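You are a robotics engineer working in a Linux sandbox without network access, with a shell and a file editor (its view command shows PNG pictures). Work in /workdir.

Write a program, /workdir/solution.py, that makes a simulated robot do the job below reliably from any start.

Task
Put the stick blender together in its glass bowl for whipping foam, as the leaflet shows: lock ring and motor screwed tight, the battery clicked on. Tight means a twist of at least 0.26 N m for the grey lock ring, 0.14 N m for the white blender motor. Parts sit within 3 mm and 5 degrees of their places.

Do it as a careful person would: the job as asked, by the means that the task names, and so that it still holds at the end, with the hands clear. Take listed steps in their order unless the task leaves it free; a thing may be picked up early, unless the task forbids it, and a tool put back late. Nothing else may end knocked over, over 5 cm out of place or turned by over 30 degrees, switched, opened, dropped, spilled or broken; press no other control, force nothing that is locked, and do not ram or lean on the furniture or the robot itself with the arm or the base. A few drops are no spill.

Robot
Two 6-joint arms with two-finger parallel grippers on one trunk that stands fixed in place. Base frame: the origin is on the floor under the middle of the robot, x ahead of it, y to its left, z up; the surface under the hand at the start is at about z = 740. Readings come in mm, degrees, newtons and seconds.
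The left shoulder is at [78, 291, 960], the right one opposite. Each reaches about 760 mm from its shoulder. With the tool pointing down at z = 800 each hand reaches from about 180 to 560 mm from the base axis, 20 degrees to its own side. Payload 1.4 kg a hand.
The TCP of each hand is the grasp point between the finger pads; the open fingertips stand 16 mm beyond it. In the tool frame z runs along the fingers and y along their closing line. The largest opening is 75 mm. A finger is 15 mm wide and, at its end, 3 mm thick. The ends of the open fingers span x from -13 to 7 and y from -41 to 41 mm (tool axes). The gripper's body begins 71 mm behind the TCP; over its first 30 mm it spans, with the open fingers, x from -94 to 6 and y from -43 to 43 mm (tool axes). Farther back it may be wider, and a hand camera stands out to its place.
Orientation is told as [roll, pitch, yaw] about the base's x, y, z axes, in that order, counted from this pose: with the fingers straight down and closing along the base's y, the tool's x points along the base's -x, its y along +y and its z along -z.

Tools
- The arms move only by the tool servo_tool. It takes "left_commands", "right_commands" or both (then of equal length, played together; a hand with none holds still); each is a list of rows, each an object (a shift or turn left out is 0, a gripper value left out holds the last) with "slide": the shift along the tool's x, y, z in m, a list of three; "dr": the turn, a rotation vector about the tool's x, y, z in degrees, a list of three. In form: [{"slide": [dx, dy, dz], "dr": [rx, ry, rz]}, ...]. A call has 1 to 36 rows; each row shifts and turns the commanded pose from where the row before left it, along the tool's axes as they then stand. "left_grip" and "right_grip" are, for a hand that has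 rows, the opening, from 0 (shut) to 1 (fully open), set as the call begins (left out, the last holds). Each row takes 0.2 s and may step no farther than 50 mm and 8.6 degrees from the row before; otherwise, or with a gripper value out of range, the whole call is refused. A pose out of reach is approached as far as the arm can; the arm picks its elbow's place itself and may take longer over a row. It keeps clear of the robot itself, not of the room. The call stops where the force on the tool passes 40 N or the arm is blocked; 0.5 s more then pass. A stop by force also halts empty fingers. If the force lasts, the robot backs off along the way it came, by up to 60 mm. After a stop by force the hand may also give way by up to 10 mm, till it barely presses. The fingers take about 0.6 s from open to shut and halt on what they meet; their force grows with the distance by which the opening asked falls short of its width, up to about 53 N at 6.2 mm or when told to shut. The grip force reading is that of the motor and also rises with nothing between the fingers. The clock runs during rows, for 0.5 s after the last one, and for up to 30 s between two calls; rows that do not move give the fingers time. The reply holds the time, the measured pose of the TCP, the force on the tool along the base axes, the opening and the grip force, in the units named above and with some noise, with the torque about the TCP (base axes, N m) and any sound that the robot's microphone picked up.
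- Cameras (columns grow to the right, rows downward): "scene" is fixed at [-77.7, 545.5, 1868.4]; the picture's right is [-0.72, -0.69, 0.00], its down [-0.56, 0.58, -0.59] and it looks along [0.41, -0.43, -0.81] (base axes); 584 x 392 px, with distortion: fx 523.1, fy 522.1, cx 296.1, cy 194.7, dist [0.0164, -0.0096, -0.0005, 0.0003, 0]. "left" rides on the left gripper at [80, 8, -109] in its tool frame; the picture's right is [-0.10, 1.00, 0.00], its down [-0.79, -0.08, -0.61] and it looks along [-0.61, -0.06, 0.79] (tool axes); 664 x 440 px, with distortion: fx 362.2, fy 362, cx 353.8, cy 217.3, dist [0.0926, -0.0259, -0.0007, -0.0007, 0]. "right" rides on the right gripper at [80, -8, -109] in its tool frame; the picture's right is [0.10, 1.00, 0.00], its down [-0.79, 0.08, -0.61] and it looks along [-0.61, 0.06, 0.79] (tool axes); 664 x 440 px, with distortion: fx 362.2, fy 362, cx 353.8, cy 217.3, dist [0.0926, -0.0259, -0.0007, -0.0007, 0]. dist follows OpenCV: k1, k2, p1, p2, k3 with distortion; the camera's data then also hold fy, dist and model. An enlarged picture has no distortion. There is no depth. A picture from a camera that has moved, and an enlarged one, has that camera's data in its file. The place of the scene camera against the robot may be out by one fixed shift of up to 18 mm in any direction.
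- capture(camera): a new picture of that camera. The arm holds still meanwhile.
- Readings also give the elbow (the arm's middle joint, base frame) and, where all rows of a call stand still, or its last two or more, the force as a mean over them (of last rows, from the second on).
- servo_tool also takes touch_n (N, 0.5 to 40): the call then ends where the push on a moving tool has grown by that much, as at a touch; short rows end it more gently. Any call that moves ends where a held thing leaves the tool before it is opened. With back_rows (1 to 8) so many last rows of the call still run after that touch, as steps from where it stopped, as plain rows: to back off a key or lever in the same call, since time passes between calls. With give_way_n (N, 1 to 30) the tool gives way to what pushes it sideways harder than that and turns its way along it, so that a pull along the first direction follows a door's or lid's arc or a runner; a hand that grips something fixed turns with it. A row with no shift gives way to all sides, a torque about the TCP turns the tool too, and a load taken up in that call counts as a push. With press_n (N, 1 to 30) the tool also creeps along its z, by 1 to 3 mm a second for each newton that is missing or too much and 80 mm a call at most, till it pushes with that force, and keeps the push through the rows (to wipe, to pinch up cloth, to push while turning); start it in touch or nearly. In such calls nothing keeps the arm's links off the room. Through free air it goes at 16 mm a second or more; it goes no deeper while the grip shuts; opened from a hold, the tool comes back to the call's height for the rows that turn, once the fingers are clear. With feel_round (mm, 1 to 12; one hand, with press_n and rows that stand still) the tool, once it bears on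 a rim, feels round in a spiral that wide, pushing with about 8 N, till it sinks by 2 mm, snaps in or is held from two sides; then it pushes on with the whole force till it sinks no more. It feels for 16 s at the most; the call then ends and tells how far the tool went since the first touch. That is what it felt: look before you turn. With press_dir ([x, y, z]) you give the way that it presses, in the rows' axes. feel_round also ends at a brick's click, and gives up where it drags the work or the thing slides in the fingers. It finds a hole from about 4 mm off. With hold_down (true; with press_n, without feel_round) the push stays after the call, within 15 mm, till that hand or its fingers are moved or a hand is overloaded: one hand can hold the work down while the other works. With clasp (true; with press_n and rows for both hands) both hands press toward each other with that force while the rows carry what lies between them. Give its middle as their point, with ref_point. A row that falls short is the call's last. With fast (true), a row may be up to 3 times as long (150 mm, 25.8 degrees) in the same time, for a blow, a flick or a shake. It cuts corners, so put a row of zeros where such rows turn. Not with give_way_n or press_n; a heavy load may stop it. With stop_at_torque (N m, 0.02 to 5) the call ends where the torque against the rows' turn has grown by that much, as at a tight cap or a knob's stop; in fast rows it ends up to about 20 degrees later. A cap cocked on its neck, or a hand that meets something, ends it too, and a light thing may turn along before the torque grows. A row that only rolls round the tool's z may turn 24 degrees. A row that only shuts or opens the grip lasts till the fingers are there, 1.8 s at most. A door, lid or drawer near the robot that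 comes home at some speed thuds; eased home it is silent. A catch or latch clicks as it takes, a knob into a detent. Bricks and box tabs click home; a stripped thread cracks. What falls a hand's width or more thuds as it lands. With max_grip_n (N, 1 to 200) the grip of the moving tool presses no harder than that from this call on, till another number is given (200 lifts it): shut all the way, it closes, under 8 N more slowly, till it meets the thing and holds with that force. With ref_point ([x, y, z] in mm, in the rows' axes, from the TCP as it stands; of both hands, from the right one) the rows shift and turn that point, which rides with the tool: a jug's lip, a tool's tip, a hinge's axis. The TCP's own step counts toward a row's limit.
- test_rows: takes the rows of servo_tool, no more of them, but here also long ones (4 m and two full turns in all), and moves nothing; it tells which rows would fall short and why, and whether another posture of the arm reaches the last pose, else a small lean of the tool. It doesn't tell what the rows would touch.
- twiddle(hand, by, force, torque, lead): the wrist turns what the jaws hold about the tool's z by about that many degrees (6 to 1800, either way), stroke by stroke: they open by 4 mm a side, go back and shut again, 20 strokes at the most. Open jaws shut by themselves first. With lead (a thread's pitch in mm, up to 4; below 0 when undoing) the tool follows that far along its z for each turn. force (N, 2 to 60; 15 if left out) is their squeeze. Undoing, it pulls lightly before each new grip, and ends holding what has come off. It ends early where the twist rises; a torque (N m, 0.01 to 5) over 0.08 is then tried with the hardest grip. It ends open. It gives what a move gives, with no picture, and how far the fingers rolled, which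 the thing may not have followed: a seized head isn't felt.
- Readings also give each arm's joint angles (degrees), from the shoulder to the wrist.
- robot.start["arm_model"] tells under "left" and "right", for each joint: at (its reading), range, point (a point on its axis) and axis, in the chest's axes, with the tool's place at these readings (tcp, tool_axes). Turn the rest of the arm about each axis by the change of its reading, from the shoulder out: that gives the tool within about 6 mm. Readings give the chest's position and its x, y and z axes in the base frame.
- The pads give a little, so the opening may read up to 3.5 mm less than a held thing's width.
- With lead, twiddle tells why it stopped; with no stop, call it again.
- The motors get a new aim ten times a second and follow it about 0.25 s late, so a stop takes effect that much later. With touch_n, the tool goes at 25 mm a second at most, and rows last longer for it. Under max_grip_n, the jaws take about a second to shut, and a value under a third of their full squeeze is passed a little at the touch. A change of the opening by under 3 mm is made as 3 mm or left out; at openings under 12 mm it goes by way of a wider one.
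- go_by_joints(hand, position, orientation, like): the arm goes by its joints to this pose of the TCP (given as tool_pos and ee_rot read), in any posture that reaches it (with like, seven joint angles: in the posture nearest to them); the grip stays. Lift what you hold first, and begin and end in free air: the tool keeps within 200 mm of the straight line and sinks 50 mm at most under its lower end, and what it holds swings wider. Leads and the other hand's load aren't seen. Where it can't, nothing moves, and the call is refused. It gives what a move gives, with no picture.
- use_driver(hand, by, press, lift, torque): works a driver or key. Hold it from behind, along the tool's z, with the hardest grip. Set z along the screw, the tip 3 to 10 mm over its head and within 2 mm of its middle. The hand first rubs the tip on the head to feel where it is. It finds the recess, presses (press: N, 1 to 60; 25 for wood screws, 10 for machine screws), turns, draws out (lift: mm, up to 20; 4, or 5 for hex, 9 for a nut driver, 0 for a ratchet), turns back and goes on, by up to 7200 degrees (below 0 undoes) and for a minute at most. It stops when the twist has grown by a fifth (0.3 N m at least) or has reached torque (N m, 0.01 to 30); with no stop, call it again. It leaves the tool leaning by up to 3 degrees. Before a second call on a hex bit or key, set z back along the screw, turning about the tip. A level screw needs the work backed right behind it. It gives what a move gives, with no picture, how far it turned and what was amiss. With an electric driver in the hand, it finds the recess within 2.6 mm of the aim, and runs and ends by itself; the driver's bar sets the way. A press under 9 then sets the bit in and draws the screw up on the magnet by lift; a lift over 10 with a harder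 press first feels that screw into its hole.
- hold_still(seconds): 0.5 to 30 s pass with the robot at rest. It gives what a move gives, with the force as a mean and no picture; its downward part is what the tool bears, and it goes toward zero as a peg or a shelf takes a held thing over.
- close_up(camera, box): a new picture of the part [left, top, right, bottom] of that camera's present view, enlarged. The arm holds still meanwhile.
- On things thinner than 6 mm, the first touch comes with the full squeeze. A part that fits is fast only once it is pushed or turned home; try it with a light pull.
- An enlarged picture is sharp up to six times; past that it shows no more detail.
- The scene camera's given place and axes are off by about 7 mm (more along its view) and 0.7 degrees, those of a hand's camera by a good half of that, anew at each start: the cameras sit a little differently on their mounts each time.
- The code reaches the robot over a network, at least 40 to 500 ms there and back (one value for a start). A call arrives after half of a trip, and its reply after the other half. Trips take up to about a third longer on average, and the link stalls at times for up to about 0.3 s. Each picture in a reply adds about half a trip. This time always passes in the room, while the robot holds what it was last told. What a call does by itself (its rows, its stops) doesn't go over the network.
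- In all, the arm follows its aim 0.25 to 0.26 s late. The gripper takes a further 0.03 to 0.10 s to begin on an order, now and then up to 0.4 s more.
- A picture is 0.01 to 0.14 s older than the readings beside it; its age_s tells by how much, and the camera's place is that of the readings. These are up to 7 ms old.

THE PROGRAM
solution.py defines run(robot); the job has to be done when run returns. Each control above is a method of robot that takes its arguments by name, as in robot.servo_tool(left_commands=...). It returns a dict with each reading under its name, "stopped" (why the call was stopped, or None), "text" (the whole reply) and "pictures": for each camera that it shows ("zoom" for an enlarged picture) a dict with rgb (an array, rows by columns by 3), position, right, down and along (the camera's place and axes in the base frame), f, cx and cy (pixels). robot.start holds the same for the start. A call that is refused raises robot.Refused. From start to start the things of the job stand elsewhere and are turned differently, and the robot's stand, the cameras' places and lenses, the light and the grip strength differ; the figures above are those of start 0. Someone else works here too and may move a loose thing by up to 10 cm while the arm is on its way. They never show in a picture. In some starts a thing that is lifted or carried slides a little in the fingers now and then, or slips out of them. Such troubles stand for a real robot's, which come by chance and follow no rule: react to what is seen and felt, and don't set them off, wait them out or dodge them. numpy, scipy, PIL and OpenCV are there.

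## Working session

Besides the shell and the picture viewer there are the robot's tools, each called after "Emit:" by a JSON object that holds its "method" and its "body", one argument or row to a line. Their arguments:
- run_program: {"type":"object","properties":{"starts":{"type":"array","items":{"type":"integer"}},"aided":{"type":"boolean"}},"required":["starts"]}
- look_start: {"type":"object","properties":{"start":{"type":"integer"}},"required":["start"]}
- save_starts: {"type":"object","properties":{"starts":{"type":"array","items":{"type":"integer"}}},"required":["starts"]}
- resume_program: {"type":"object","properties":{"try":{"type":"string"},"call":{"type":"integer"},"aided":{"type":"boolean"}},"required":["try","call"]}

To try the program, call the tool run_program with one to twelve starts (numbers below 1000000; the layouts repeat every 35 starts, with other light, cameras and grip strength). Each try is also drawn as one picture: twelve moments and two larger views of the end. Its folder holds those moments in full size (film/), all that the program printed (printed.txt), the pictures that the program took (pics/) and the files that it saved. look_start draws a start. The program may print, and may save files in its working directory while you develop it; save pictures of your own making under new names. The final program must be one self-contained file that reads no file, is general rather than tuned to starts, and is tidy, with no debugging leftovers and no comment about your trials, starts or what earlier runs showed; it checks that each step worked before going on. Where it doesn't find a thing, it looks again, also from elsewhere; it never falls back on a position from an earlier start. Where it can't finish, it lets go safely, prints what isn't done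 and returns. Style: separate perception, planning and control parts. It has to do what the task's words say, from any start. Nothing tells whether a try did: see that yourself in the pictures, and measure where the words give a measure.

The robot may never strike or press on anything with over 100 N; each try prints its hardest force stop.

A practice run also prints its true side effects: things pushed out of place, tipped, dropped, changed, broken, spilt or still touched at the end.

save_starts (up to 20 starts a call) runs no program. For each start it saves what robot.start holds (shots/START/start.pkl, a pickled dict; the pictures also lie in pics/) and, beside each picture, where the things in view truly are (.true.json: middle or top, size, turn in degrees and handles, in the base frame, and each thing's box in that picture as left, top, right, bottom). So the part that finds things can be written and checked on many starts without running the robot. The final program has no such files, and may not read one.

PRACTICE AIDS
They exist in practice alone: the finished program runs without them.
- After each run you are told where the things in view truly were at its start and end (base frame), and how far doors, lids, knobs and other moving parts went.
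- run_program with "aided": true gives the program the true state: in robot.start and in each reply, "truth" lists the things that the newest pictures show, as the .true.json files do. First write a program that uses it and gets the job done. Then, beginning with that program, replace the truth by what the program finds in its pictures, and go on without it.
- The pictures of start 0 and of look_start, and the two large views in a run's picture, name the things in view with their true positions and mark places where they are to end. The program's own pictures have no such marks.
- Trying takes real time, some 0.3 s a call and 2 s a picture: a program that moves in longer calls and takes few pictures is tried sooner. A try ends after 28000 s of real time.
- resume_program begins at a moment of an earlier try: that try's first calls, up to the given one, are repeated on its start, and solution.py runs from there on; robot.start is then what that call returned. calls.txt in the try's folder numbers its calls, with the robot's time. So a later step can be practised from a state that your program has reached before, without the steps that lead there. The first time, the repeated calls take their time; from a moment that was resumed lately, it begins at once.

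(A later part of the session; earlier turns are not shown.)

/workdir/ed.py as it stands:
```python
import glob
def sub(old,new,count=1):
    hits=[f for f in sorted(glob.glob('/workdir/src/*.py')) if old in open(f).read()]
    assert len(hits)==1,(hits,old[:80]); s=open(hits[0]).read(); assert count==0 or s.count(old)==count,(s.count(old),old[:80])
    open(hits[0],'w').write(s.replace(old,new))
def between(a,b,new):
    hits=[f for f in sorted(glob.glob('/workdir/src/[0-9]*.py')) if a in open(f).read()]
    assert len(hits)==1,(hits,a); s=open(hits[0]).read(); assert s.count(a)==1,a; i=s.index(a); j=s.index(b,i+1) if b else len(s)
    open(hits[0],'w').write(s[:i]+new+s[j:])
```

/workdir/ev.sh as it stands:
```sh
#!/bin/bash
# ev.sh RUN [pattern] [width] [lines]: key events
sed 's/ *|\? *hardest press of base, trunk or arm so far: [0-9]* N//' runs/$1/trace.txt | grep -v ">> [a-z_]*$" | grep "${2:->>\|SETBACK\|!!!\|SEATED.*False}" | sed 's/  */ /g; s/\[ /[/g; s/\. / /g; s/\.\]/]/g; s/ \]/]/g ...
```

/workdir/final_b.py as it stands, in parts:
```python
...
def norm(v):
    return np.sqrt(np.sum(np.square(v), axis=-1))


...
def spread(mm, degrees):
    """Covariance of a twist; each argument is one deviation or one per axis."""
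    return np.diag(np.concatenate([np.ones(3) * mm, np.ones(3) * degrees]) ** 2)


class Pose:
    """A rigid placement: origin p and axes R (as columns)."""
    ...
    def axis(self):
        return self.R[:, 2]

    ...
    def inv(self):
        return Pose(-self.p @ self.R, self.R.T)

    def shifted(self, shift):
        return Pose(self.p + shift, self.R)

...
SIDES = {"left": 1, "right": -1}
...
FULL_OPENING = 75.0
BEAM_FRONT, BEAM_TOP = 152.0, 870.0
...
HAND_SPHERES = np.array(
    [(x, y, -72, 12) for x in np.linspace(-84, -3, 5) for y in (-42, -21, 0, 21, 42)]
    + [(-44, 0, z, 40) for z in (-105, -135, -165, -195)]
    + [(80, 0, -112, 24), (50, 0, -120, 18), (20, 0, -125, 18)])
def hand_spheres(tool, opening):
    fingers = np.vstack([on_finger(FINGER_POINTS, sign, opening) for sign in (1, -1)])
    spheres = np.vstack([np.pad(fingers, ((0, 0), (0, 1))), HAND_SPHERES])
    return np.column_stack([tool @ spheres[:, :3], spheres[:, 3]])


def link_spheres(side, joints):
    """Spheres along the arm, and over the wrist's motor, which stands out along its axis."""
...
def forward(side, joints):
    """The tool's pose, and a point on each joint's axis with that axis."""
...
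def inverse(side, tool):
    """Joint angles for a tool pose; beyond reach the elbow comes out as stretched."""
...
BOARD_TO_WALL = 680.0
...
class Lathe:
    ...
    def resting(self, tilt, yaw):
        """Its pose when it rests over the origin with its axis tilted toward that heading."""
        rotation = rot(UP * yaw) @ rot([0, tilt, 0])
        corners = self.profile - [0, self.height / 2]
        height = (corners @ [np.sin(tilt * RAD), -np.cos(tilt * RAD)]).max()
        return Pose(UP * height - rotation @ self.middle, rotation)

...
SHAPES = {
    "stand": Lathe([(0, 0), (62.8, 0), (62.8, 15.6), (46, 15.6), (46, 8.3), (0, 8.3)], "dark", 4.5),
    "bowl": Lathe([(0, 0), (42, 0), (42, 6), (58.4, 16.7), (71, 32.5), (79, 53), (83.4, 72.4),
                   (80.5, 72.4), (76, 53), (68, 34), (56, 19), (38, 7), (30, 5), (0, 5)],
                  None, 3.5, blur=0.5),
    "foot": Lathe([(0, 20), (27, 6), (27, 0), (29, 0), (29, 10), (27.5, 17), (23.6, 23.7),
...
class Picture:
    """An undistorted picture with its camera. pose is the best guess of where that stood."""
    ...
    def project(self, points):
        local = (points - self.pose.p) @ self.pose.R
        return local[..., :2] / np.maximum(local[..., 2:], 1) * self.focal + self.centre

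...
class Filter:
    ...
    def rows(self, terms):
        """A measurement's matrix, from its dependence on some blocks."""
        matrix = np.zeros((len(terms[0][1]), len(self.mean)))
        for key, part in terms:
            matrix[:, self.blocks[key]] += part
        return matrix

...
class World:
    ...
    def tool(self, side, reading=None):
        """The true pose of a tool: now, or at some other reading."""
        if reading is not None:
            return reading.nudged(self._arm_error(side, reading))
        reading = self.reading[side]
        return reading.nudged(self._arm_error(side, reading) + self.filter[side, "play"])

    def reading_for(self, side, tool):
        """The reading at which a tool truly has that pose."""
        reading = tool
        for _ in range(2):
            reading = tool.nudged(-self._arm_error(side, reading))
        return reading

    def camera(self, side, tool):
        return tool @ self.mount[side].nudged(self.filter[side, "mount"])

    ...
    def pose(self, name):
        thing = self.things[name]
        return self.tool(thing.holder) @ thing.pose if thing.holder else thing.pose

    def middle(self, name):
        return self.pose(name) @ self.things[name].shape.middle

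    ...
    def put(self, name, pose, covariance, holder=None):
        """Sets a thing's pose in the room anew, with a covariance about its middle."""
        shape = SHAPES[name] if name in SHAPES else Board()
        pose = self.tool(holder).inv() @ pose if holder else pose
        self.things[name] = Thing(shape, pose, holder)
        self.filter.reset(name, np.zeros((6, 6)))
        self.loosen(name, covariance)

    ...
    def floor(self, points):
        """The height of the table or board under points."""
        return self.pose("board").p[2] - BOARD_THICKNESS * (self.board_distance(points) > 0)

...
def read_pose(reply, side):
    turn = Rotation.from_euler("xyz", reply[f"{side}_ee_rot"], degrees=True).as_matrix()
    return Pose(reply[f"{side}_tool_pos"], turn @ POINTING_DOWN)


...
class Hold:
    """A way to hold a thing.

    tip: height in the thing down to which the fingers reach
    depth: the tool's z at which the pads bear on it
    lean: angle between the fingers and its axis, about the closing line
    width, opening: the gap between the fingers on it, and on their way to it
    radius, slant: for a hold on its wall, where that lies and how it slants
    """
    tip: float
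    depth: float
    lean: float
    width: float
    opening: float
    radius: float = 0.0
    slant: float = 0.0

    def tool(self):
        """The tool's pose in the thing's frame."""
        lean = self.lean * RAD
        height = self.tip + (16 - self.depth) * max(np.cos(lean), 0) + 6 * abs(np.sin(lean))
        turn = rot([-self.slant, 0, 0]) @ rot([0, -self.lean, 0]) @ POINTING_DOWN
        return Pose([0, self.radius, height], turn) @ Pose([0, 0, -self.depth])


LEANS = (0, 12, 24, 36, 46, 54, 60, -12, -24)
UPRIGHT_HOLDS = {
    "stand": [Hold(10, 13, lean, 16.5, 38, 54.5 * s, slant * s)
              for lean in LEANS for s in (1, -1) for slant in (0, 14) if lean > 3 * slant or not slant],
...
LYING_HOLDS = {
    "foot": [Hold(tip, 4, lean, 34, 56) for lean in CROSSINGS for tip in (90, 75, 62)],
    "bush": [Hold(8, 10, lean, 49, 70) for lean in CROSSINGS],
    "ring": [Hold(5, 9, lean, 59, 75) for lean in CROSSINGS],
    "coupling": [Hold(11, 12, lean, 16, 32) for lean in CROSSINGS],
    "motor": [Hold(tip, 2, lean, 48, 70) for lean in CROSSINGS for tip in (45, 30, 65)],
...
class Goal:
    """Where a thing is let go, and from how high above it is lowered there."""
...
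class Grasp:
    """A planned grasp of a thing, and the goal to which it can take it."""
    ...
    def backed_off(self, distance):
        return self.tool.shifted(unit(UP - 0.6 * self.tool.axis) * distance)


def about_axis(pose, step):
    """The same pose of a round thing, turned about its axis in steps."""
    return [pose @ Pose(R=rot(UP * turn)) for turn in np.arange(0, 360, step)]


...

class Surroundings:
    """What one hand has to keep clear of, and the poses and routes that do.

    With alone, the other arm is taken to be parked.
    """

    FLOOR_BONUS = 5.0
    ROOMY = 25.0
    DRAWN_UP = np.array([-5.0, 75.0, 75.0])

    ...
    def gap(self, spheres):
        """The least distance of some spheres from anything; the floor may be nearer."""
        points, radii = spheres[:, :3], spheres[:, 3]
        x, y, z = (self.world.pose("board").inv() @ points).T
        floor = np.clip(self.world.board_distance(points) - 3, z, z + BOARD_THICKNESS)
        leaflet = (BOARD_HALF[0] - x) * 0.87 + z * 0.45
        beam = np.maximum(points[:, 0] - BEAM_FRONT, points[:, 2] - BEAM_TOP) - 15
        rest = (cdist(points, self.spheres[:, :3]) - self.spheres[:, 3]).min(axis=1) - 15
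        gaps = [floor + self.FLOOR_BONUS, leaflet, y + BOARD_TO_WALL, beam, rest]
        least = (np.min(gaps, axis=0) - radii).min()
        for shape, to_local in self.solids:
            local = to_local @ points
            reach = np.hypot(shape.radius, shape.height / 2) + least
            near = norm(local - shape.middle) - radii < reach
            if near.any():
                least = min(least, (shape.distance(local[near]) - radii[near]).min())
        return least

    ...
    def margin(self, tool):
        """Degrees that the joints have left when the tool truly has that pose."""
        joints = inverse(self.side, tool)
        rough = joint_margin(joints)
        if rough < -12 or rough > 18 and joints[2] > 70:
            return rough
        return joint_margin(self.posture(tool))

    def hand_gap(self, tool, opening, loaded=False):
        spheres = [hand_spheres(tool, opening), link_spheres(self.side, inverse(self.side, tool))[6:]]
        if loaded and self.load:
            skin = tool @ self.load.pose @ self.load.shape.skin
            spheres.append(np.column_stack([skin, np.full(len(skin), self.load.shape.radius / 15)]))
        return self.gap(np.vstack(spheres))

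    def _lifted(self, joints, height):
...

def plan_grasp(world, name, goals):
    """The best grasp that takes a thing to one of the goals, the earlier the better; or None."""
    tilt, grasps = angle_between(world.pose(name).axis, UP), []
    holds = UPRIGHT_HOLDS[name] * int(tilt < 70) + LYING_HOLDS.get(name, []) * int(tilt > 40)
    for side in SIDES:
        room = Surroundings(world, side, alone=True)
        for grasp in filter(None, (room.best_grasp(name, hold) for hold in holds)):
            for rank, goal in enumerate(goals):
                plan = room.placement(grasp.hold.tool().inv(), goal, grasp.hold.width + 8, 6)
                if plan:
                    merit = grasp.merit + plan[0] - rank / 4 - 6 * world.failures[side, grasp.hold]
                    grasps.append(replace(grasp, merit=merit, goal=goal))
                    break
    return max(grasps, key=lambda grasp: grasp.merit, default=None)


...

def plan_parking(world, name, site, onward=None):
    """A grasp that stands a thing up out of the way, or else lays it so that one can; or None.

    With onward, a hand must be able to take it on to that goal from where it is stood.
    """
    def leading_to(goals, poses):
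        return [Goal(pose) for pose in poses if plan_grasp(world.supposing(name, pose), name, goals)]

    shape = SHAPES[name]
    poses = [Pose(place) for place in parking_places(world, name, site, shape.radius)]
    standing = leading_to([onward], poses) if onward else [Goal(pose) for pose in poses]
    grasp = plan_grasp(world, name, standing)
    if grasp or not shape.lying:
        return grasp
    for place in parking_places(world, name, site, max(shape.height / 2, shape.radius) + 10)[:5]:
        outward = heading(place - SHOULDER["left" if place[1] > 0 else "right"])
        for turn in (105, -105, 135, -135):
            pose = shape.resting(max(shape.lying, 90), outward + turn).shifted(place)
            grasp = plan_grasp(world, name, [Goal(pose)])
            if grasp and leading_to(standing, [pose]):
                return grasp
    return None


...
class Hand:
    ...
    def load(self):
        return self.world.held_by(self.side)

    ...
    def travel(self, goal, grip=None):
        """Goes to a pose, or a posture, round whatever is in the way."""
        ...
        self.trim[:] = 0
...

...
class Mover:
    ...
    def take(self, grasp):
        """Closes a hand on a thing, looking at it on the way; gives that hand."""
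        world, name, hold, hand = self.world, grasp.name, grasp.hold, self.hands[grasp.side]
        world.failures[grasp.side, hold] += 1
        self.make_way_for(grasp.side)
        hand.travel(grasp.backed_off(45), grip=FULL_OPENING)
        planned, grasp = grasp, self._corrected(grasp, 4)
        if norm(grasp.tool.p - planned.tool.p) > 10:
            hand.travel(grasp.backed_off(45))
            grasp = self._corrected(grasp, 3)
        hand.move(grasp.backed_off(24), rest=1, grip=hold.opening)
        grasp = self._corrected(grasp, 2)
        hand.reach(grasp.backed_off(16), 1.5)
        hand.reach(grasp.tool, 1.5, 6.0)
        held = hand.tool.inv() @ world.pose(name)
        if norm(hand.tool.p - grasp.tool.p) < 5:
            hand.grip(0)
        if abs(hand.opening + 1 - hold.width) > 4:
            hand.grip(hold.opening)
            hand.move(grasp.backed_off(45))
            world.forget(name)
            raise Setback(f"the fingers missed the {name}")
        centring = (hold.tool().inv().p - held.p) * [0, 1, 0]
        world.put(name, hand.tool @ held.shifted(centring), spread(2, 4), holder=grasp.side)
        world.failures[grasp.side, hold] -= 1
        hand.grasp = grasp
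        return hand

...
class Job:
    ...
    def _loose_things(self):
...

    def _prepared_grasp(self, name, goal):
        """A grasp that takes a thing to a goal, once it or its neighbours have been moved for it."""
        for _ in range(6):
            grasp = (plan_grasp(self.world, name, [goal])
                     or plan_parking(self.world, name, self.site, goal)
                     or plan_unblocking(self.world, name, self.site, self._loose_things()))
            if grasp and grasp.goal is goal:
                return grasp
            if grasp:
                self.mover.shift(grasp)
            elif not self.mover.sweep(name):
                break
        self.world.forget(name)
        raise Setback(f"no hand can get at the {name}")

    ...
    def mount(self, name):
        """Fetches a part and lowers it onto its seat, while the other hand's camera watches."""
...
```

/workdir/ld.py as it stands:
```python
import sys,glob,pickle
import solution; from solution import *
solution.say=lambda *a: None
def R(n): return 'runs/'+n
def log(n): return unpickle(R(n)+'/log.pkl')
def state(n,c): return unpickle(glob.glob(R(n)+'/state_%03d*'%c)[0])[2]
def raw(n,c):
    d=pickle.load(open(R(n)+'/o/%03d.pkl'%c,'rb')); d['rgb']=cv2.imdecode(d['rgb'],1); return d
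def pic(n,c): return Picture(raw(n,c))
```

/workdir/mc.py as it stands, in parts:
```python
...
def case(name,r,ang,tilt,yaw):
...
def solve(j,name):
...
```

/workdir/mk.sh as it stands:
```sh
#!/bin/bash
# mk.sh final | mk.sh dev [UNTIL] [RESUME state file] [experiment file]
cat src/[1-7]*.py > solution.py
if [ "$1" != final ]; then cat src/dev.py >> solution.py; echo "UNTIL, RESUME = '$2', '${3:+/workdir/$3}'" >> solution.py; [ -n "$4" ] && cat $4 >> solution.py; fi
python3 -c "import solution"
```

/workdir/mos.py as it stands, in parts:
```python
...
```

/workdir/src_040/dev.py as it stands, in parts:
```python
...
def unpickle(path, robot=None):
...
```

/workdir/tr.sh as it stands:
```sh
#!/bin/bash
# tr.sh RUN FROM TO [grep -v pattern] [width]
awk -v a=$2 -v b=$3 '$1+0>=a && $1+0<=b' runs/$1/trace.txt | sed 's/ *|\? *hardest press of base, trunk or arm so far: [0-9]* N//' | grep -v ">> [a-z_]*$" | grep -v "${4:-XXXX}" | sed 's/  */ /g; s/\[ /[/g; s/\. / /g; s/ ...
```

View /workdir/v/a.jpg

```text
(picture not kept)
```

```bash
cd /workdir; cat > t4.py <<'E'
from ld import *
import json
w=unpickle(glob.glob('runs/041_start142/state_*place_stand*')[0])[2].world; out=[]
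for f in glob.glob('runs/040_start142/pics/*_left.json')+glob.glob('runs/040_start142/pics/*_right.json'):
    d=json.load(open(f)); side='left' if 'left' in f else 'right'
    if 'position' not in d: continue
    cam=Pose(d['position'],np.array([d['right'],d['down'],d['along']]).T); l=cam.inv()@np.array([[152,y,830] for y in range(-400,400,20)],float)
    n=((l[:,2]>0)&(abs(l[:,0]/l[:,2])<.85)&(abs(l[:,1]/l[:,2]+.15)<.4)).sum()
    if n>6: out.append(((cam.p[0]-152)/(cam.p[2]-830),f,side,d))
out.sort(key=lambda o:o[0])
for i,(s,f,side,d) in enumerate([out[0],out[len(out)//4],out[-4],out[-1]]):
    im=cv2.imread(f[:-4]+'png'); d['rgb']=im[...,::-1].copy(); p=Picture(d); p.pose=w.camera(side,w.tool(side,p.read_pose@w.mount[side].inv())); print(f,p.pose.p,s)
    for x,z,c in ((152,870,(0,0,255)),(152,830,(0,255,255)),(152,775,(0,255,0))):
        X=np.array([[x,y,z] for y in range(-420,421,10)],float); X=X[(p.pose.inv()@X)[:,2]>80]
        for u in p.project(X):
            if abs(u).max()<2000: cv2.circle(im,(int(u[0]),int(u[1])),1,c,-1)
    cv2.imwrite('v/b%d.png'%i,(255*(im/255.)**0.7).astype(np.uint8))
E
python3 t4.py && python3 mos.py 2 560 v/b[0-3].png; grep -n "BEAM" src/[1-7]*.py
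```

```text
runs/040_start142/pics/274_left.json [ -26.1 -100.6 1014.9] -0.9175824175824175
runs/040_start142/pics/470_right.json [ 180.5 -123.2 1051.7] 0.09383145091225017
runs/040_start142/pics/670_right.json [ 432.5   79.6 1104.4] 1.0116745713243345
runs/040_start142/pics/832_left.json [ 411.2  -47.4 1057.7] 1.1830734966592429
src/20_models.py:16:BEAM_FRONT, BEAM_TOP = 152.0, 870.0
src/20_models.py:46:BEAM = Convex(box_corners((-150, BEAM_FRONT), (-420, 420), (740, BEAM_TOP)))
src/30_vision.py:50:        hidden = BEAM.hides(points, self.pose.p, margin)
src/50_planning.py:135:        beam = np.maximum(points[:, 0] - BEAM_FRONT, points[:, 2] - BEAM_TOP) - 15
src/50_planning.py:376:        return np.minimum(free_room(world, places, [name]), places[:, 0] - BEAM_FRONT - 70)
src/50_planning.py:424:                and not BEAM.hides(point[None] - [0.7 * size, 0, 15], eye, 0)[0]
```

View /workdir/v/a.jpg

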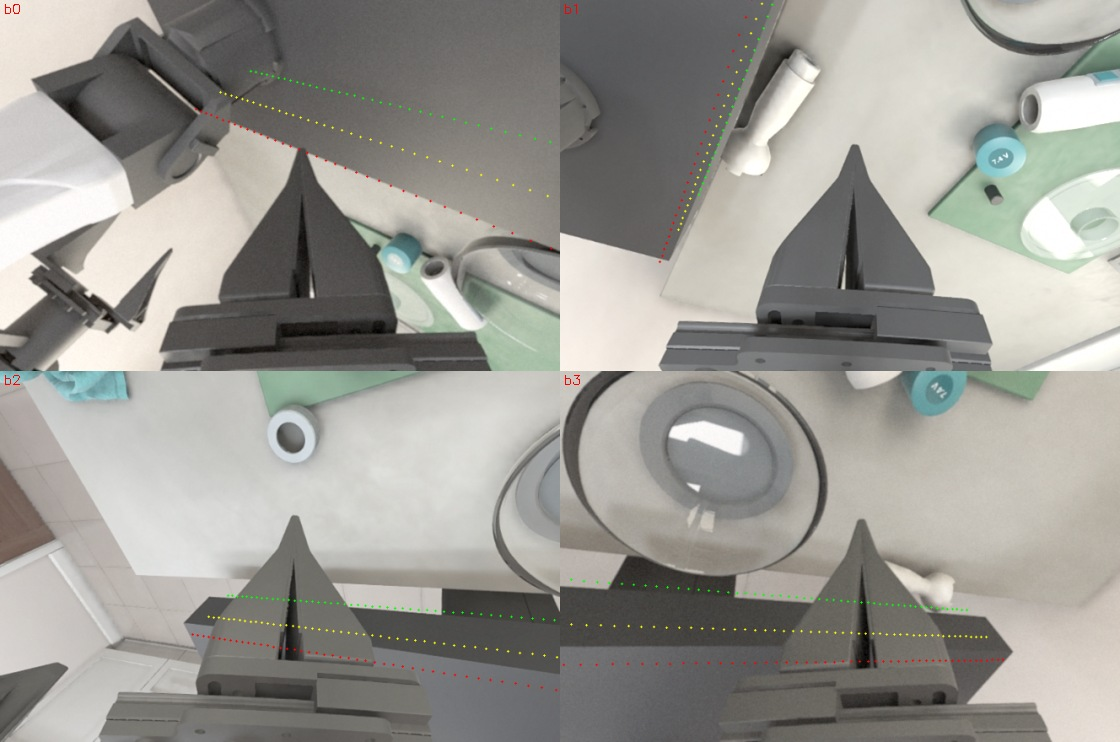

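```bash
cd /workdir && python3 - <<'E'
from ed import *
sub("BEAM_FRONT, BEAM_TOP = 152.0, 870.0","BEAM_FRONT, BEAM_BOTTOM, BEAM_TOP = 162.0, 790.0, 860.0")
sub("(-420, 420), (740, BEAM_TOP))","(-420, 420), (BEAM_BOTTOM, BEAM_TOP))")
sub('''        beam = np.maximum(points[:, 0] - BEAM_FRONT, points[:, 2] - BEAM_TOP) - 15
''','''        beam = np.max([points[:, 0] - BEAM_FRONT, BEAM_BOTTOM - points[:, 2],
                       points[:, 2] - BEAM_TOP - 20], axis=0) - 5
''')
sub("places[:, 0] - BEAM_FRONT - 70","places[:, 0] - BEAM_FRONT - 60")
sub('''        return Pose([0, self.radius, height], turn) @ Pose([0, 0, -self.depth])
''','''        return Pose([0, self.radius, height], turn) @ Pose([0, 0, -self.depth])

    def cramped(self):
        """The same hold with the very ends of barely opened fingers."""
        return replace(self, depth=max(self.depth, 10), opening=self.width + 13)
''')
sub('''def plan_grasp(world, name, goals):''','''def plan_grasp(world, name, goals, cramped=False):''')
sub('''int(tilt > 40)
''','''int(tilt > 40)
    if cramped:
        holds = [hold.cramped() for hold in holds]
''')
sub("def plan_parking(world, name, site, onward=None):","def plan_parking(world, name, site, onward=None, cramped=False):")
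sub("    grasp = plan_grasp(world, name, standing)\n","    grasp = plan_grasp(world, name, standing, cramped)\n")
sub("grasp = plan_grasp(world, name, [Goal(pose)])","grasp = plan_grasp(world, name, [Goal(pose)], cramped)")
sub('''self._loose_things()))
            if grasp and grasp.goal''','''self._loose_things())
                     or plan_parking(self.world, name, self.site, goal, cramped=True))
            if grasp and grasp.goal''')
E
./mk.sh dev
cat > mc4.py <<'E'
from mc import *
name=sys.argv[2]; sh=SHAPES[name]
for y0,yaw in ((-352,82),(-352,55),(-330,20),(-200,-30),(-200,-70),(150,80),(330,-85),(300,-45),(250,0)):
    j=case(name,300,-80,sh.lying,0)[0]; w=j.world; P=sh.resting(sh.lying,yaw).shifted([0,0,w.floor(np.array([200.,0,0]))]); P=P.shifted(np.array([153-(P@sh.skin)[:,0].min(),y0-P.p[1],0]))
    w.put(name,P,spread(1,1)); t=time.time(); print(y0,yaw,w.middle(name).round(),solve(j,name),'%ds'%(time.time()-t),flush=True)
E
timeout 560 python3 mc4.py 0 foot
```

```text
-352 82 [ 190. -287.  762.] ['fo80', 'fo0'] 69s
-352 55 [ 213. -298.  762.] ['fo60'] 2s
-330 20 [ 223. -308.  762.] ['fo60'] 1s
-200 -30 [ 222. -233.  762.] ['fo60'] 1s
-200 -70 [ 201. -261.  762.] ['fo60'] 1s
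150 80 [192. 214. 762.] ['fo60', 'fo0'] 71s
330 -85 [187. 265. 762.] ['fo70', 'fo0'] 69s
300 -45 [217. 254. 762.] ['fo60'] 2s
250 0 [221. 250. 762.] ['fo60'] 1s
```

```bash
cd /workdir && tail -2 runs/041_start142/calls.txt; wc -l runs/041_start142/calls.txt; ./mk.sh dev mount_lid runs/041_start142/state_077_place_stand.pkl
```

```text
132 350.1 s capture
133 353.7 s servo_tool
133 runs/041_start142/calls.txt
```

Emit:
{"method": "resume_program", "body": {
  "try": "041_start142",
  "call": 133,
  "aided": true
}}

```text
start 142: the program ran to its end; ended at 1857 s after 457 calls; force stops 0; side effects: none; picture: runs/042_start142/film.png
truly, at the start (base frame, mm): bowl stand middle [631.0, -27.0, 756.0], turned 81.0 degrees; small glass bowl middle [620.0, 150.0, 784.0], turned 98.0 degrees; white blender foot middle [327.0, -43.0, 763.0], turned -114.0 degrees; clear splash lid middle [620.0, -218.0, 762.0], turned -87.0 degrees; teal shaft bush middle [460.0, 144.0, 757.0], turned -87.0 degrees; black drive coupling middle [472.0, -251.0, 760.0], turned 17.0 degrees; grey lock ring middle [383.0, 238.0, 754.0], turned 167.0 degrees; white blender motor middle [442.0, -112.0, 772.0], turned 39.0 degrees; teal battery pack middle [418.0, -199.0, 767.0], turned 75.0 degrees; green parts board middle [566.0, -26.0, 744.0], turned -87.0 degrees
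truly, at the end (base frame, mm): bowl stand middle [295.0, -44.0, 748.0], turned 97.0 degrees; small glass bowl middle [295.0, -44.0, 785.0], turned 14.0 degrees; clear splash lid middle [620.0, -218.0, 762.0], turned -87.0 degrees; teal shaft bush middle [460.0, 144.0, 757.0], turned -87.0 degrees; black drive coupling middle [472.0, -251.0, 760.0], turned 17.0 degrees; grey lock ring middle [383.0, 238.0, 754.0], turned 167.0 degrees; white blender motor middle [445.0, -115.0, 772.0], turned -44.0 degrees; teal battery pack middle [418.0, -199.0, 767.0], turned 75.0 degrees; teal t-shirt middle [561.0, 543.0, 772.0], its own corners (two of the hem, then the upper outer ends) [[565.0, 464.0, 741.0], [557.0, 536.0, 741.0], [659.0, 592.0, 741.0], [484.0, 488.0, 741.0]], the middle of its top edge [584.0, 627.0, 745.0], 20% lying open
psta 99; mbow 125; [128 right hand was stopped] Trying again: the right hand was stopped.
[164 right hand was stopped] Trying again: the right hand was stopped.
[168 right hand was stopped] [201 right hand was stopped] Trying again: the right hand was stopped.
[205 right hand was stopped] [238 right hand was stopped] Trying again: the right hand was stopped.
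[242 right hand was stopped] [274 right hand was stopped] Trying again: the right hand was stopped.
[278 right hand was stopped] [311 right hand was stopped] Trying again: the right hand was stopped.
[347 right hand was stopped] Trying again: the right hand was stopped.
[351 right hand was stopped] [383 right hand was stopped] Trying again: the right hand was stopped.
[387 right hand was stopped] [419 right hand was stopped] Trying again: the right hand was stopped.
[423 right hand was stopped] [456 right hand was stopped] Trying again: the right hand was stopped.
[460 right hand was stopped] [492 right hand was stopped] Trying again: the right hand was stopped.
[496 right hand was stopped] [528 right hand was stopped] GAVE UP the right hand was stopped
[532 right hand was stopped] Not done: mount the foot, mount the lid, mount the bush, mount the ring, screw the ring, mount the coupling, mount the motor, screw the motor, mount the battery
```

```bash
cd /workdir; ./tr.sh 042_start142 125 133 'plan' 260;  ./ev.sh 042_start142 'plan foot right [0-9]* -*[5-9][05] ' 150 4; ./tr.sh 042_start142 160 171 'plan' 260
```

```text
125 see l bowl ok 0.61 /0.65 moved [0.3 0 -0.2] 0.2 err [0.9 2.9 -1.3] tilt 0.8/0
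125 see l stand FAIL 0.87 /0.07 moved [0 0 0] 0.0 err [0.7 3.9 -0.4] tilt 0.0/0
125 SEATED bowl True [1.4 -0.3 0.8] true [0 0 37] 0
125 STEP mount_foot
126 l park.travel 30 [240 430 1016] miss [-0.8 -0.3 1.6 0.1 0.3 0.4] F [2 0 2] Mz -0.03 w 19.1
128 >> servo_tool right hand out of reach, approached as far as the arm can: row 1 (row 1: the arm would meet the robot's body; short by 9.0 mm and 1.0 degrees)
128 SETBACK the right hand was stopped
128 r take.travel 39 [217 -241 821] miss [0 0 0 0 0 -0] F [-1 0 2] Mz -0.04 w 74.6
128 STEP recover
129 >> REFUSED go_by_joints it found no way there; nothing moved
130 r withdraw.relax 1 [217 -240 821] miss [0.3 0.4 -0.7 0.1 -0.1 0] F [0 0 -1] Mz -0.05 w 74.6
131 >> REFUSED go_by_joints it found no way there; nothing moved
132 r rise.move 6 [219 -239 865] miss [2.8 1.5 -2.1 0.4 -0.7 0.1] F [0 1 -2] Mz 0.01 w 74.6
125 plan foot right 90 80 merit 14.1 [33 30 135 41 -1 -49] to [330 -340 739.7] 2.1s
163 plan foot right 90 80 merit 8.1 [33 30 135 41 -1 -49] to [330 -340 739.6] 2.0s
200 plan foot right 75 -75 merit 7.4 [11 28 136 52 -12 111] to [410 -400 739.6] 2.1s
237 plan foot right 75 80 merit 5.7 [26 36 130 49 2 -57] to [330 -340 739.6] 2.1s
160 l park.travel 31 [241 431 1015] miss [0.5 0.5 -0.4 0.3 0.1 0.4] F [-1 -1 -1] Mz 0.01 w 74.6
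161 r watch.travel 30 [251 -92 863] miss [-0.2 -1.4 -1.4 -0.1 0.5 -0.1] F [0 1 2] Mz -0.03 w 74.9
162 see r bowl ok 0.79 /0.85 moved [-0.1 0.1 0] 0.0 err [0.8 3 -1.2] tilt 0.1/0
162 see r stand ok 0.89 /0.29 moved [-0.2 0.3 0] 0.1 err [0.7 2.9 -0.5] tilt 0.1/0
163 r park.travel 30 [235 -414 1010] miss [-0.8 -2.3 0 -0.2 -0.2 0.7] F [0 0 -1] Mz 0.00 w 74.9
163 SEATED bowl True [0.1 -0.1 0.1] true [0 0 37] 0
163 STEP mount_foot
164 >> servo_tool right hand out of reach, approached as far as the arm can: row 24 (row 24: the arm would meet the robot's body; short by 4.0 mm and 1.0 degrees)
164 SETBACK the right hand was stopped
164 r take.travel 27 [217 -257 823] miss [0 0 0 0 0 -0] F [0 -1 1] Mz 0.01 w 74.9
164 STEP recover
165 >> REFUSED go_by_joints it found no way there; nothing moved
166 r withdraw.relax 1 [217 -256 822] miss [0 0.8 -1 -0.1 0.1 0.3] F [-1 -1 -0] Mz 0.01 w 74.9
167 >> REFUSED go_by_joints it found no way there; nothing moved
168 >> servo_tool right hand out of reach, approached as far as the arm can: row 1 (row 1: the arm would meet the robot's body; short by 9.0 mm and 0.0 degrees)
168 SETBACK the right hand was stopped
168 r rise.move 6 [217 -256 822] miss [0 0 0 0 0 0] F [-2 -1 -0] Mz -0.04 w 74.9
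169 >> REFUSED go_by_joints it found no way there; nothing moved
170 r park.travel 24 [237 -412 1010] miss [0.5 -0.9 -0.4 0.4 -0.3 0.1] F [1 1 -0] Mz 0.03 w 74.9
```

```bash
cd /workdir && ./mk.sh dev; cat > t5.py <<'E'
from ld import *
import re
stops={int(l.split()[0]):re.search(r'short by (\S+)',l)[1] for l in open('runs/042_start142/trace.txt') if "robot's body" in l}
def beam(s): return norm(np.maximum(np.column_stack([s[:,0]-162,790-s[:,2],s[:,2]-860]),0))-s[:,3]
for e in log('042_start142'):
    if 'q' in e and e['call'] in stops:
        t=forward('right',e['q'])[0]; h=hand_spheres(t,e['w']); d=beam(h); n=len(HAND_SPHERES); L=link_spheres('right',e['q'])
        print(e['call'],stops[e['call']],t.p.round(),e['q'].round(),'fing %.0f palm %.0f motor %.0f cam %.0f wrist %.0f'%(d[:-n].min(),d[-n:-7].min(),d[-7:-3].min(),d[-3:].min(),beam(L[-6:]).min()),t.R[0].round(2).tolist())
E
python3 t5.py; cp final_b.py solution.py
```

```text
128 9.0 [ 206. -236.  815.] [ 32.  19. 132.  53.   3. -50.] fing 0 palm 31 motor 56 cam 83 wrist 104 [-0.1, -0.93, -0.36]
164 4.0 [ 207. -252.  817.] [ 26.  17. 133.  52.   4. -46.] fing 1 palm 37 motor 64 cam 76 wrist 112 [-0.28, -0.89, -0.36]
168 9.0 [ 206. -251.  816.] [ 26.  17. 133.  52.   4. -46.] fing 1 palm 37 motor 64 cam 76 wrist 112 [-0.27, -0.89, -0.36]
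201 11.0 [ 206. -264.  816.] [  7.  17. 134.  61.  -8. 102.] fing 1 palm 46 motor 71 cam 81 wrist 124 [0.0, 0.86, -0.5]
205 7.0 [ 207. -264.  817.] [  7.  17. 134.  61.  -8. 103.] fing 2 palm 46 motor 71 cam 82 wrist 124 [0.01, 0.87, -0.5]
238 10.0 [ 206. -266.  815.] [ 21.  24. 129.  58.   5. -53.] fing 2 palm 46 motor 73 cam 83 wrist 122 [-0.24, -0.84, -0.5]
242 3.0 [ 208. -266.  818.] [ 20.  23. 129.  58.   5. -54.] fing 3 palm 49 motor 75 cam 86 wrist 124 [-0.24, -0.84, -0.49]
274 5.0 [ 207. -252.  820.] [ 26.  16. 133.  52.   3. -45.] fing 2 palm 39 motor 66 cam 78 wrist 115 [-0.29, -0.89, -0.36]
278 7.0 [ 207. -252.  820.] [ 26.  16. 133.  52.   3. -45.] fing 2 palm 39 motor 66 cam 78 wrist 114 [-0.29, -0.89, -0.35]
311 5.0 [ 206. -263.  819.] [  6.  16. 133.  62.  -8. 101.] fing 1 palm 48 motor 73 cam 81 wrist 126 [-0.01, 0.87, -0.5]
347 11.0 [ 207. -269.  817.] [ 20.  23. 129.  58.   5. -53.] fing 2 palm 47 motor 74 cam 84 wrist 123 [-0.26, -0.83, -0.49]
351 5.0 [ 209. -267.  826.] [ 20.  21. 128.  59.   5. -53.] fing 4 palm 54 motor 79 cam 91 wrist 130 [-0.26, -0.84, -0.48]
383 8.0 [ 207. -253.  821.] [ 25.  16. 133.  52.   4. -45.] fing 2 palm 40 motor 67 cam 78 wrist 116 [-0.31, -0.88, -0.36]
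387 8.0 [ 209. -252.  827.] [ 25.  15. 133.  53.   4. -45.] fing 4 palm 46 motor 72 cam 83 wrist 121 [-0.31, -0.89, -0.35]
419 7.0 [ 206. -264.  818.] [  6.  16. 134.  61.  -8. 101.] fing 1 palm 47 motor 72 cam 80 wrist 125 [-0.02, 0.87, -0.5]
423 9.0 [ 205. -265.  817.] [  6.  17. 134.  61.  -8. 101.] fing 0 palm 46 motor 71 cam 80 wrist 124 [-0.01, 0.87, -0.5]
456 11.0 [ 207. -270.  819.] [ 19.  22. 129.  58.   5. -53.] fing 2 palm 49 motor 75 cam 85 wrist 125 [-0.26, -0.83, -0.49]
460 4.0 [ 208. -269.  821.] [ 20.  22. 129.  58.   5. -53.] fing 3 palm 50 motor 76 cam 86 wrist 126 [-0.26, -0.84, -0.48]
492 5.0 [ 207. -254.  822.] [ 25.  16. 133.  53.   3. -45.] fing 2 palm 42 motor 68 cam 80 wrist 117 [-0.3, -0.88, -0.36]
496 5.0 [ 208. -253.  822.] [ 26.  16. 133.  53.   3. -45.] fing 3 palm 42 motor 69 cam 80 wrist 118 [-0.3, -0.89, -0.35]
528 8.0 [ 206. -265.  820.] [  6.  16. 133.  62.  -8. 100.] fing 1 palm 48 motor 73 cam 81 wrist 126 [-0.02, 0.87, -0.5]
532 4.0 [ 208. -264.  827.] [  6.  14. 133.  63.  -8. 101.] fing 3 palm 54 motor 78 cam 85 wrist 131 [-0.01, 0.87, -0.49]
```

```bash
cd /workdir; python3 - <<'E'
from ed import *
sub('''        beam = np.max([points[:, 0] - BEAM_FRONT, BEAM_BOTTOM - points[:, 2],
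                       points[:, 2] - BEAM_TOP - 20], axis=0) - 5
''','')
sub("y + BOARD_TO_WALL, beam, rest]","y + BOARD_TO_WALL, beam_room(points), rest]")
sub('''class Surroundings:
''','''def beam_room(points):
    """How much nearer some points may go to the beam that carries the arms."""
    x, _, z = points.T
    return np.max([x - BEAM_FRONT, BEAM_BOTTOM - z, z - BEAM_TOP - 20], axis=0) - 4


class Surroundings:
''')
sub('''        spheres = [hand_spheres(tool, opening), link_spheres(self.side, inverse(self.side, tool))[6:]]
''','''        """The hand's gap at a pose; the robot itself keeps it off the beam by its readings."""
        spheres = [hand_spheres(tool, opening), link_spheres(self.side, inverse(self.side, tool))[6:]]
''')
sub('''        return self.gap(np.vstack(spheres))
''','''        gap = self.gap(np.vstack(spheres))
        if beam_room(spheres[0][:, :3]).min() < 35:
            as_read = hand_spheres(self.world.reading_for(self.side, tool), opening)
            gap = min(gap, (beam_room(as_read[:, :3]) - as_read[:, 3]).min())
        return gap
''')
sub('''    radius, slant: for a hold on its wall, where that lies and how it slants
''','''    radius, slant: for a hold on its wall, where that lies and how it slants
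    gape: the gap between the fingers while they are still high over it
''')
sub('''    slant: float = 0.0

''','''    slant: float = 0.0
    gape: float = FULL_OPENING

''')
sub("opening=self.width + 13)","opening=self.width + 12, gape=self.width + 12)")
sub("hand.travel(grasp.backed_off(45), grip=FULL_OPENING)","hand.travel(grasp.backed_off(45), grip=hold.gape)")
E
./mk.sh dev; cat > t3.py <<'E'
from ld import *
j=unpickle(glob.glob('runs/042_start142/state_125*')[0])[2]; w=j.world; P=w.pose('foot'); print(P.p,P.axis.round(2).tolist())
for side in SIDES:
    room=Surroundings(w,side,alone=True); rows=[]
    for hold in LYING_HOLDS['foot']:
        hold=hold.cramped()
        for t in about_axis(P,5):
            g=Grasp('foot',side,hold,t@hold.tool())
            if g.tool.axis[2]>-0.3: continue
            m=min(room.margin(g.tool),room.margin(g.backed_off(45))+2)
            if m<-5: continue
            gap=[room.hand_gap(g.backed_off(d),hold.opening) for d in (0,12,28,45)]
            rows.append((min(m-5,min(gap)-1.5),hold.tip,hold.lean,m,*gap,100*abs(g.tool.R[2,1]),*(w.reading_for(side,g.tool).p-g.tool.p)))
    print(side); print(np.array(sorted(rows)[::-1][:5]))
E
python3 t3.py; cp final_b.py solution.py
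```

```text
[ 178.8 -352.2  769.4] [0.14, 0.98, -0.15]
left
[[  0.7  62.  -55.    9.9   3.8   2.2   2.3   2.3  48.9   6.8  -0.2   3.7]
 [  0.3  62.  -45.   38.    4.4   1.9   1.8   2.7  48.9   6.7   0.1   2.4]
 [ -0.2  62.  -45.   33.3   3.    1.3   3.1   1.6  56.2   6.7  -0.2   2.7]
 [ -0.4  62.  -55.   19.4   2.9   2.2   1.1   4.1  41.2   6.7   0.3   3.3]
 [ -0.8  62.  -45.   44.5   3.    2.7   0.7   3.6  41.2   6.7   0.3   2.1]]
right
[[ -0.2  75.  120.   32.6   2.2   1.6   1.3   4.4  56.2  -2.1   0.8  -2.5]
 [ -0.2  90.  120.   32.8   1.3   2.3   2.3   5.   48.9  -2.    1.7  -1.1]
 [ -0.3  75.  -90.   18.6   1.2   1.6   3.1   7.6  63.1  -4.    1.1  -2.5]
 [ -0.4  75.  -90.   18.4   1.1   1.5   1.9   5.8  56.2  -3.5   1.2  -1.9]
 [ -0.6  90.  105.   32.9   0.9   1.9   1.1   4.8  56.2  -5.5   3.8  -3.5]]
```

```bash
cd /workdir && echo "Job.TRIES = 4" > xtries.py; ./mk.sh dev mount_lid runs/042_start142/state_125_mount_foot.pkl xtries.py
```

```text
(no output)
```

Emit:
{"method": "resume_program", "body": {
  "try": "042_start142",
  "call": 181,
  "aided": true
}}

```text
start 142: the program ran to its end; ended at 1124 s after 222 calls; force stops 0; side effects: none; picture: runs/043_start142/film.png
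truly, at the start (base frame, mm): bowl stand middle [631.0, -27.0, 756.0], turned 81.0 degrees; small glass bowl middle [620.0, 150.0, 784.0], turned 98.0 degrees; white blender foot middle [327.0, -43.0, 763.0], turned -114.0 degrees; clear splash lid middle [620.0, -218.0, 762.0], turned -87.0 degrees; teal shaft bush middle [460.0, 144.0, 757.0], turned -87.0 degrees; black drive coupling middle [472.0, -251.0, 760.0], turned 17.0 degrees; grey lock ring middle [383.0, 238.0, 754.0], turned 167.0 degrees; white blender motor middle [442.0, -112.0, 772.0], turned 39.0 degrees; teal battery pack middle [418.0, -199.0, 767.0], turned 75.0 degrees; green parts board middle [566.0, -26.0, 744.0], turned -87.0 degrees
truly, at the end (base frame, mm): bowl stand middle [294.0, -45.0, 748.0], turned 96.0 degrees; small glass bowl middle [295.0, -44.0, 785.0], turned 13.0 degrees; white blender foot middle [295.0, -44.0, 819.0], turned -177.0 degrees; clear splash lid middle [620.0, -218.0, 762.0], turned -87.0 degrees; teal shaft bush middle [460.0, 144.0, 757.0], turned -87.0 degrees; black drive coupling middle [472.0, -251.0, 760.0], turned 17.0 degrees; grey lock ring middle [383.0, 238.0, 754.0], turned 167.0 degrees; white blender motor middle [445.0, -115.0, 772.0], turned -44.0 degrees; teal battery pack middle [418.0, -199.0, 767.0], turned 75.0 degrees; green parts board middle [566.0, -26.0, 744.0], turned -87.0 degrees
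[130 there is no room to grasp foot] Trying again: there is no room to grasp the foot.
[182 left hand was stopped] Trying again: the left hand was stopped.
[225 foot slipped out of hand] Trying again: the foot slipped out of the hand.
mfoo 347; STOPPED
```

```bash
cd /workdir; ./ev.sh 043_start142 '>>\|SETBACK\|FIND foot\|SWEEP\|take.grip' 200 20; ./tr.sh 043_start142 176 182 'plan' 150; ./tr.sh 043_start142 215 225 'plan' 150; cp final_b.py solution.py
```

```text
130 SETBACK there is no room to grasp the foot
172 l take.grip 1 [194 -276 770] miss [1 -0.8 2.5 0.1 0.2 0.5] F [2 -0 3] Mz -0.08 w 33.0
182 >> left hand out of reach, approached as far as the arm can: row 1 (row 1: the arm can't take that pose from this posture; short by 0.0 mm and 3.0 degrees)
182 SETBACK the left hand was stopped
223 l take.grip 1 [310 378 848] miss [0.7 -0.2 -0.7 0.2 -0.1 0.3] F [0 0 3] Mz -0.01 w 33.0
225 >> stopped in row 5 (left hand): the held thing left the tool
225 SETBACK the foot slipped out of the hand
244 FIND foot None true [320, 454, 763] 96 15s
288 FIND foot 0.42 [324 458.8 760.8] tilt 95 true [320, 454, 763] 96 113s
323 l take.grip 1 [333 492 762] miss [0.1 -0.2 -0.6 -0.4 -0.4 -0.1] F [-1 -0 2] Mz 0.02 w 33.3
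177 l carry_over.travel 69 [306 390 851] miss [-2.3 0.7 -1.2 -0.3 0 0.1] F [1 0 0] Mz 0.04 w 33.0
178 see l foot ok 0.81 /0.84 moved [0 -0.2 0] 1.8 err [2.6 4.4 2.1] tilt 2.1/2
179 l reach.move 5 [306 389 826] miss [-1.6 -0.6 0.9 -0.4 0.2 0.1] F [0 0 -0] Mz -0.01 w 33.0
180 l set_down.move 3 [308 388 820] miss [-0.4 -1 2.1 -0.8 0.4 0] F [-2 -1 4] Mz -0.04 w 33.0
181 l set_down.move 4 [307 389 819] miss [-1.2 -0.8 1.4 -0.7 0.4 0.3] F [0 1 7] Mz -0.01 w 33.0
182 >> servo_tool left hand out of reach, approached as far as the arm can: row 1 (row 1: the arm can't take that pose from this posture; short by 0.0
182 SETBACK the left hand was stopped
182 l release.grip 1 [307 389 820] miss [0 0 0 0 0 -0] F [0 0 0] Mz 0.01 w 47.9
182 STEP recover
215 see r bowl ok 0.81 /0.84 moved [0 0 0] 0.0 err [0.4 2.7 -1.3] tilt 0.0/0
215 see r stand ok 0.88 /0.29 moved [0 0.2 0] 0.1 err [1.7 3.1 -0.5] tilt 0.1/0
216 r park.travel 30 [236 -411 1011] miss [-0.2 -0.1 1.1 -0.4 -0.1 0.8] F [-1 0 -0] Mz 0.03 w 74.9
216 SEATED bowl True [0.7 -0.1 0.1] true [1 1 37] 0
216 STEP mount_foot
217 l take.travel 11 [308 375 893] miss [1.5 -0.8 -1.2 0 0.2 -0.1] F [0 0 2] Mz -0.03 w 74.9
218 see l foot ok 0.70,0.70 /0.93 moved [0.5 -0.5 0.4] 0.5 err [2.2 4.5 1.1] tilt 0.3/0
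219 l take.move 4 [309 376 873] miss [0.6 0.1 0.1 0 0 0.3] F [-1 1 1] Mz 0.00 w 60.1
220 see l foot ok 0.67,0.67 /0.95 moved [0 -0.1 0] 0.0 err [2.2 4.6 -0.4] tilt 0.0/0
221 l reach.move 1 [307 377 865] miss [-1 -0.2 0.7 -0.1 0.3 0.3] F [-1 0 1] Mz 0.02 w 60.1
222 l reach.move 3 [308 377 848] miss [-0.5 -0.4 -0.6 0 0.2 0.3] F [0 0 1] Mz 0.04 w 60.1
223 l take.grip 1 [310 378 848] miss [0.7 -0.2 -0.7 0.2 -0.1 0.3] F [0 0 3] Mz -0.01 w 33.0
224 l lift.move 3 [309 378 861] miss [0.4 0.4 -0.3 0.2 0 0.3] F [0 0 -1] Mz -0.01 w 33.0
225 >> servo_tool stopped in row 5 (left hand): the held thing left the tool; the commanded pose is now the measured one
225 SETBACK the foot slipped out of the hand
225 l lift.move 5 [307 376 895] miss [0 0 0 0 0 -0] F [1 0 -0] Mz 0.01 w 0.0
225 STEP recover
```

```bash
cd /workdir && ./mk.sh dev && rm -rf src_044 && cp -r src src_044 && df -h . | tail -1
```

```text
/dev/vda        252G   19G   63G  23% /
```

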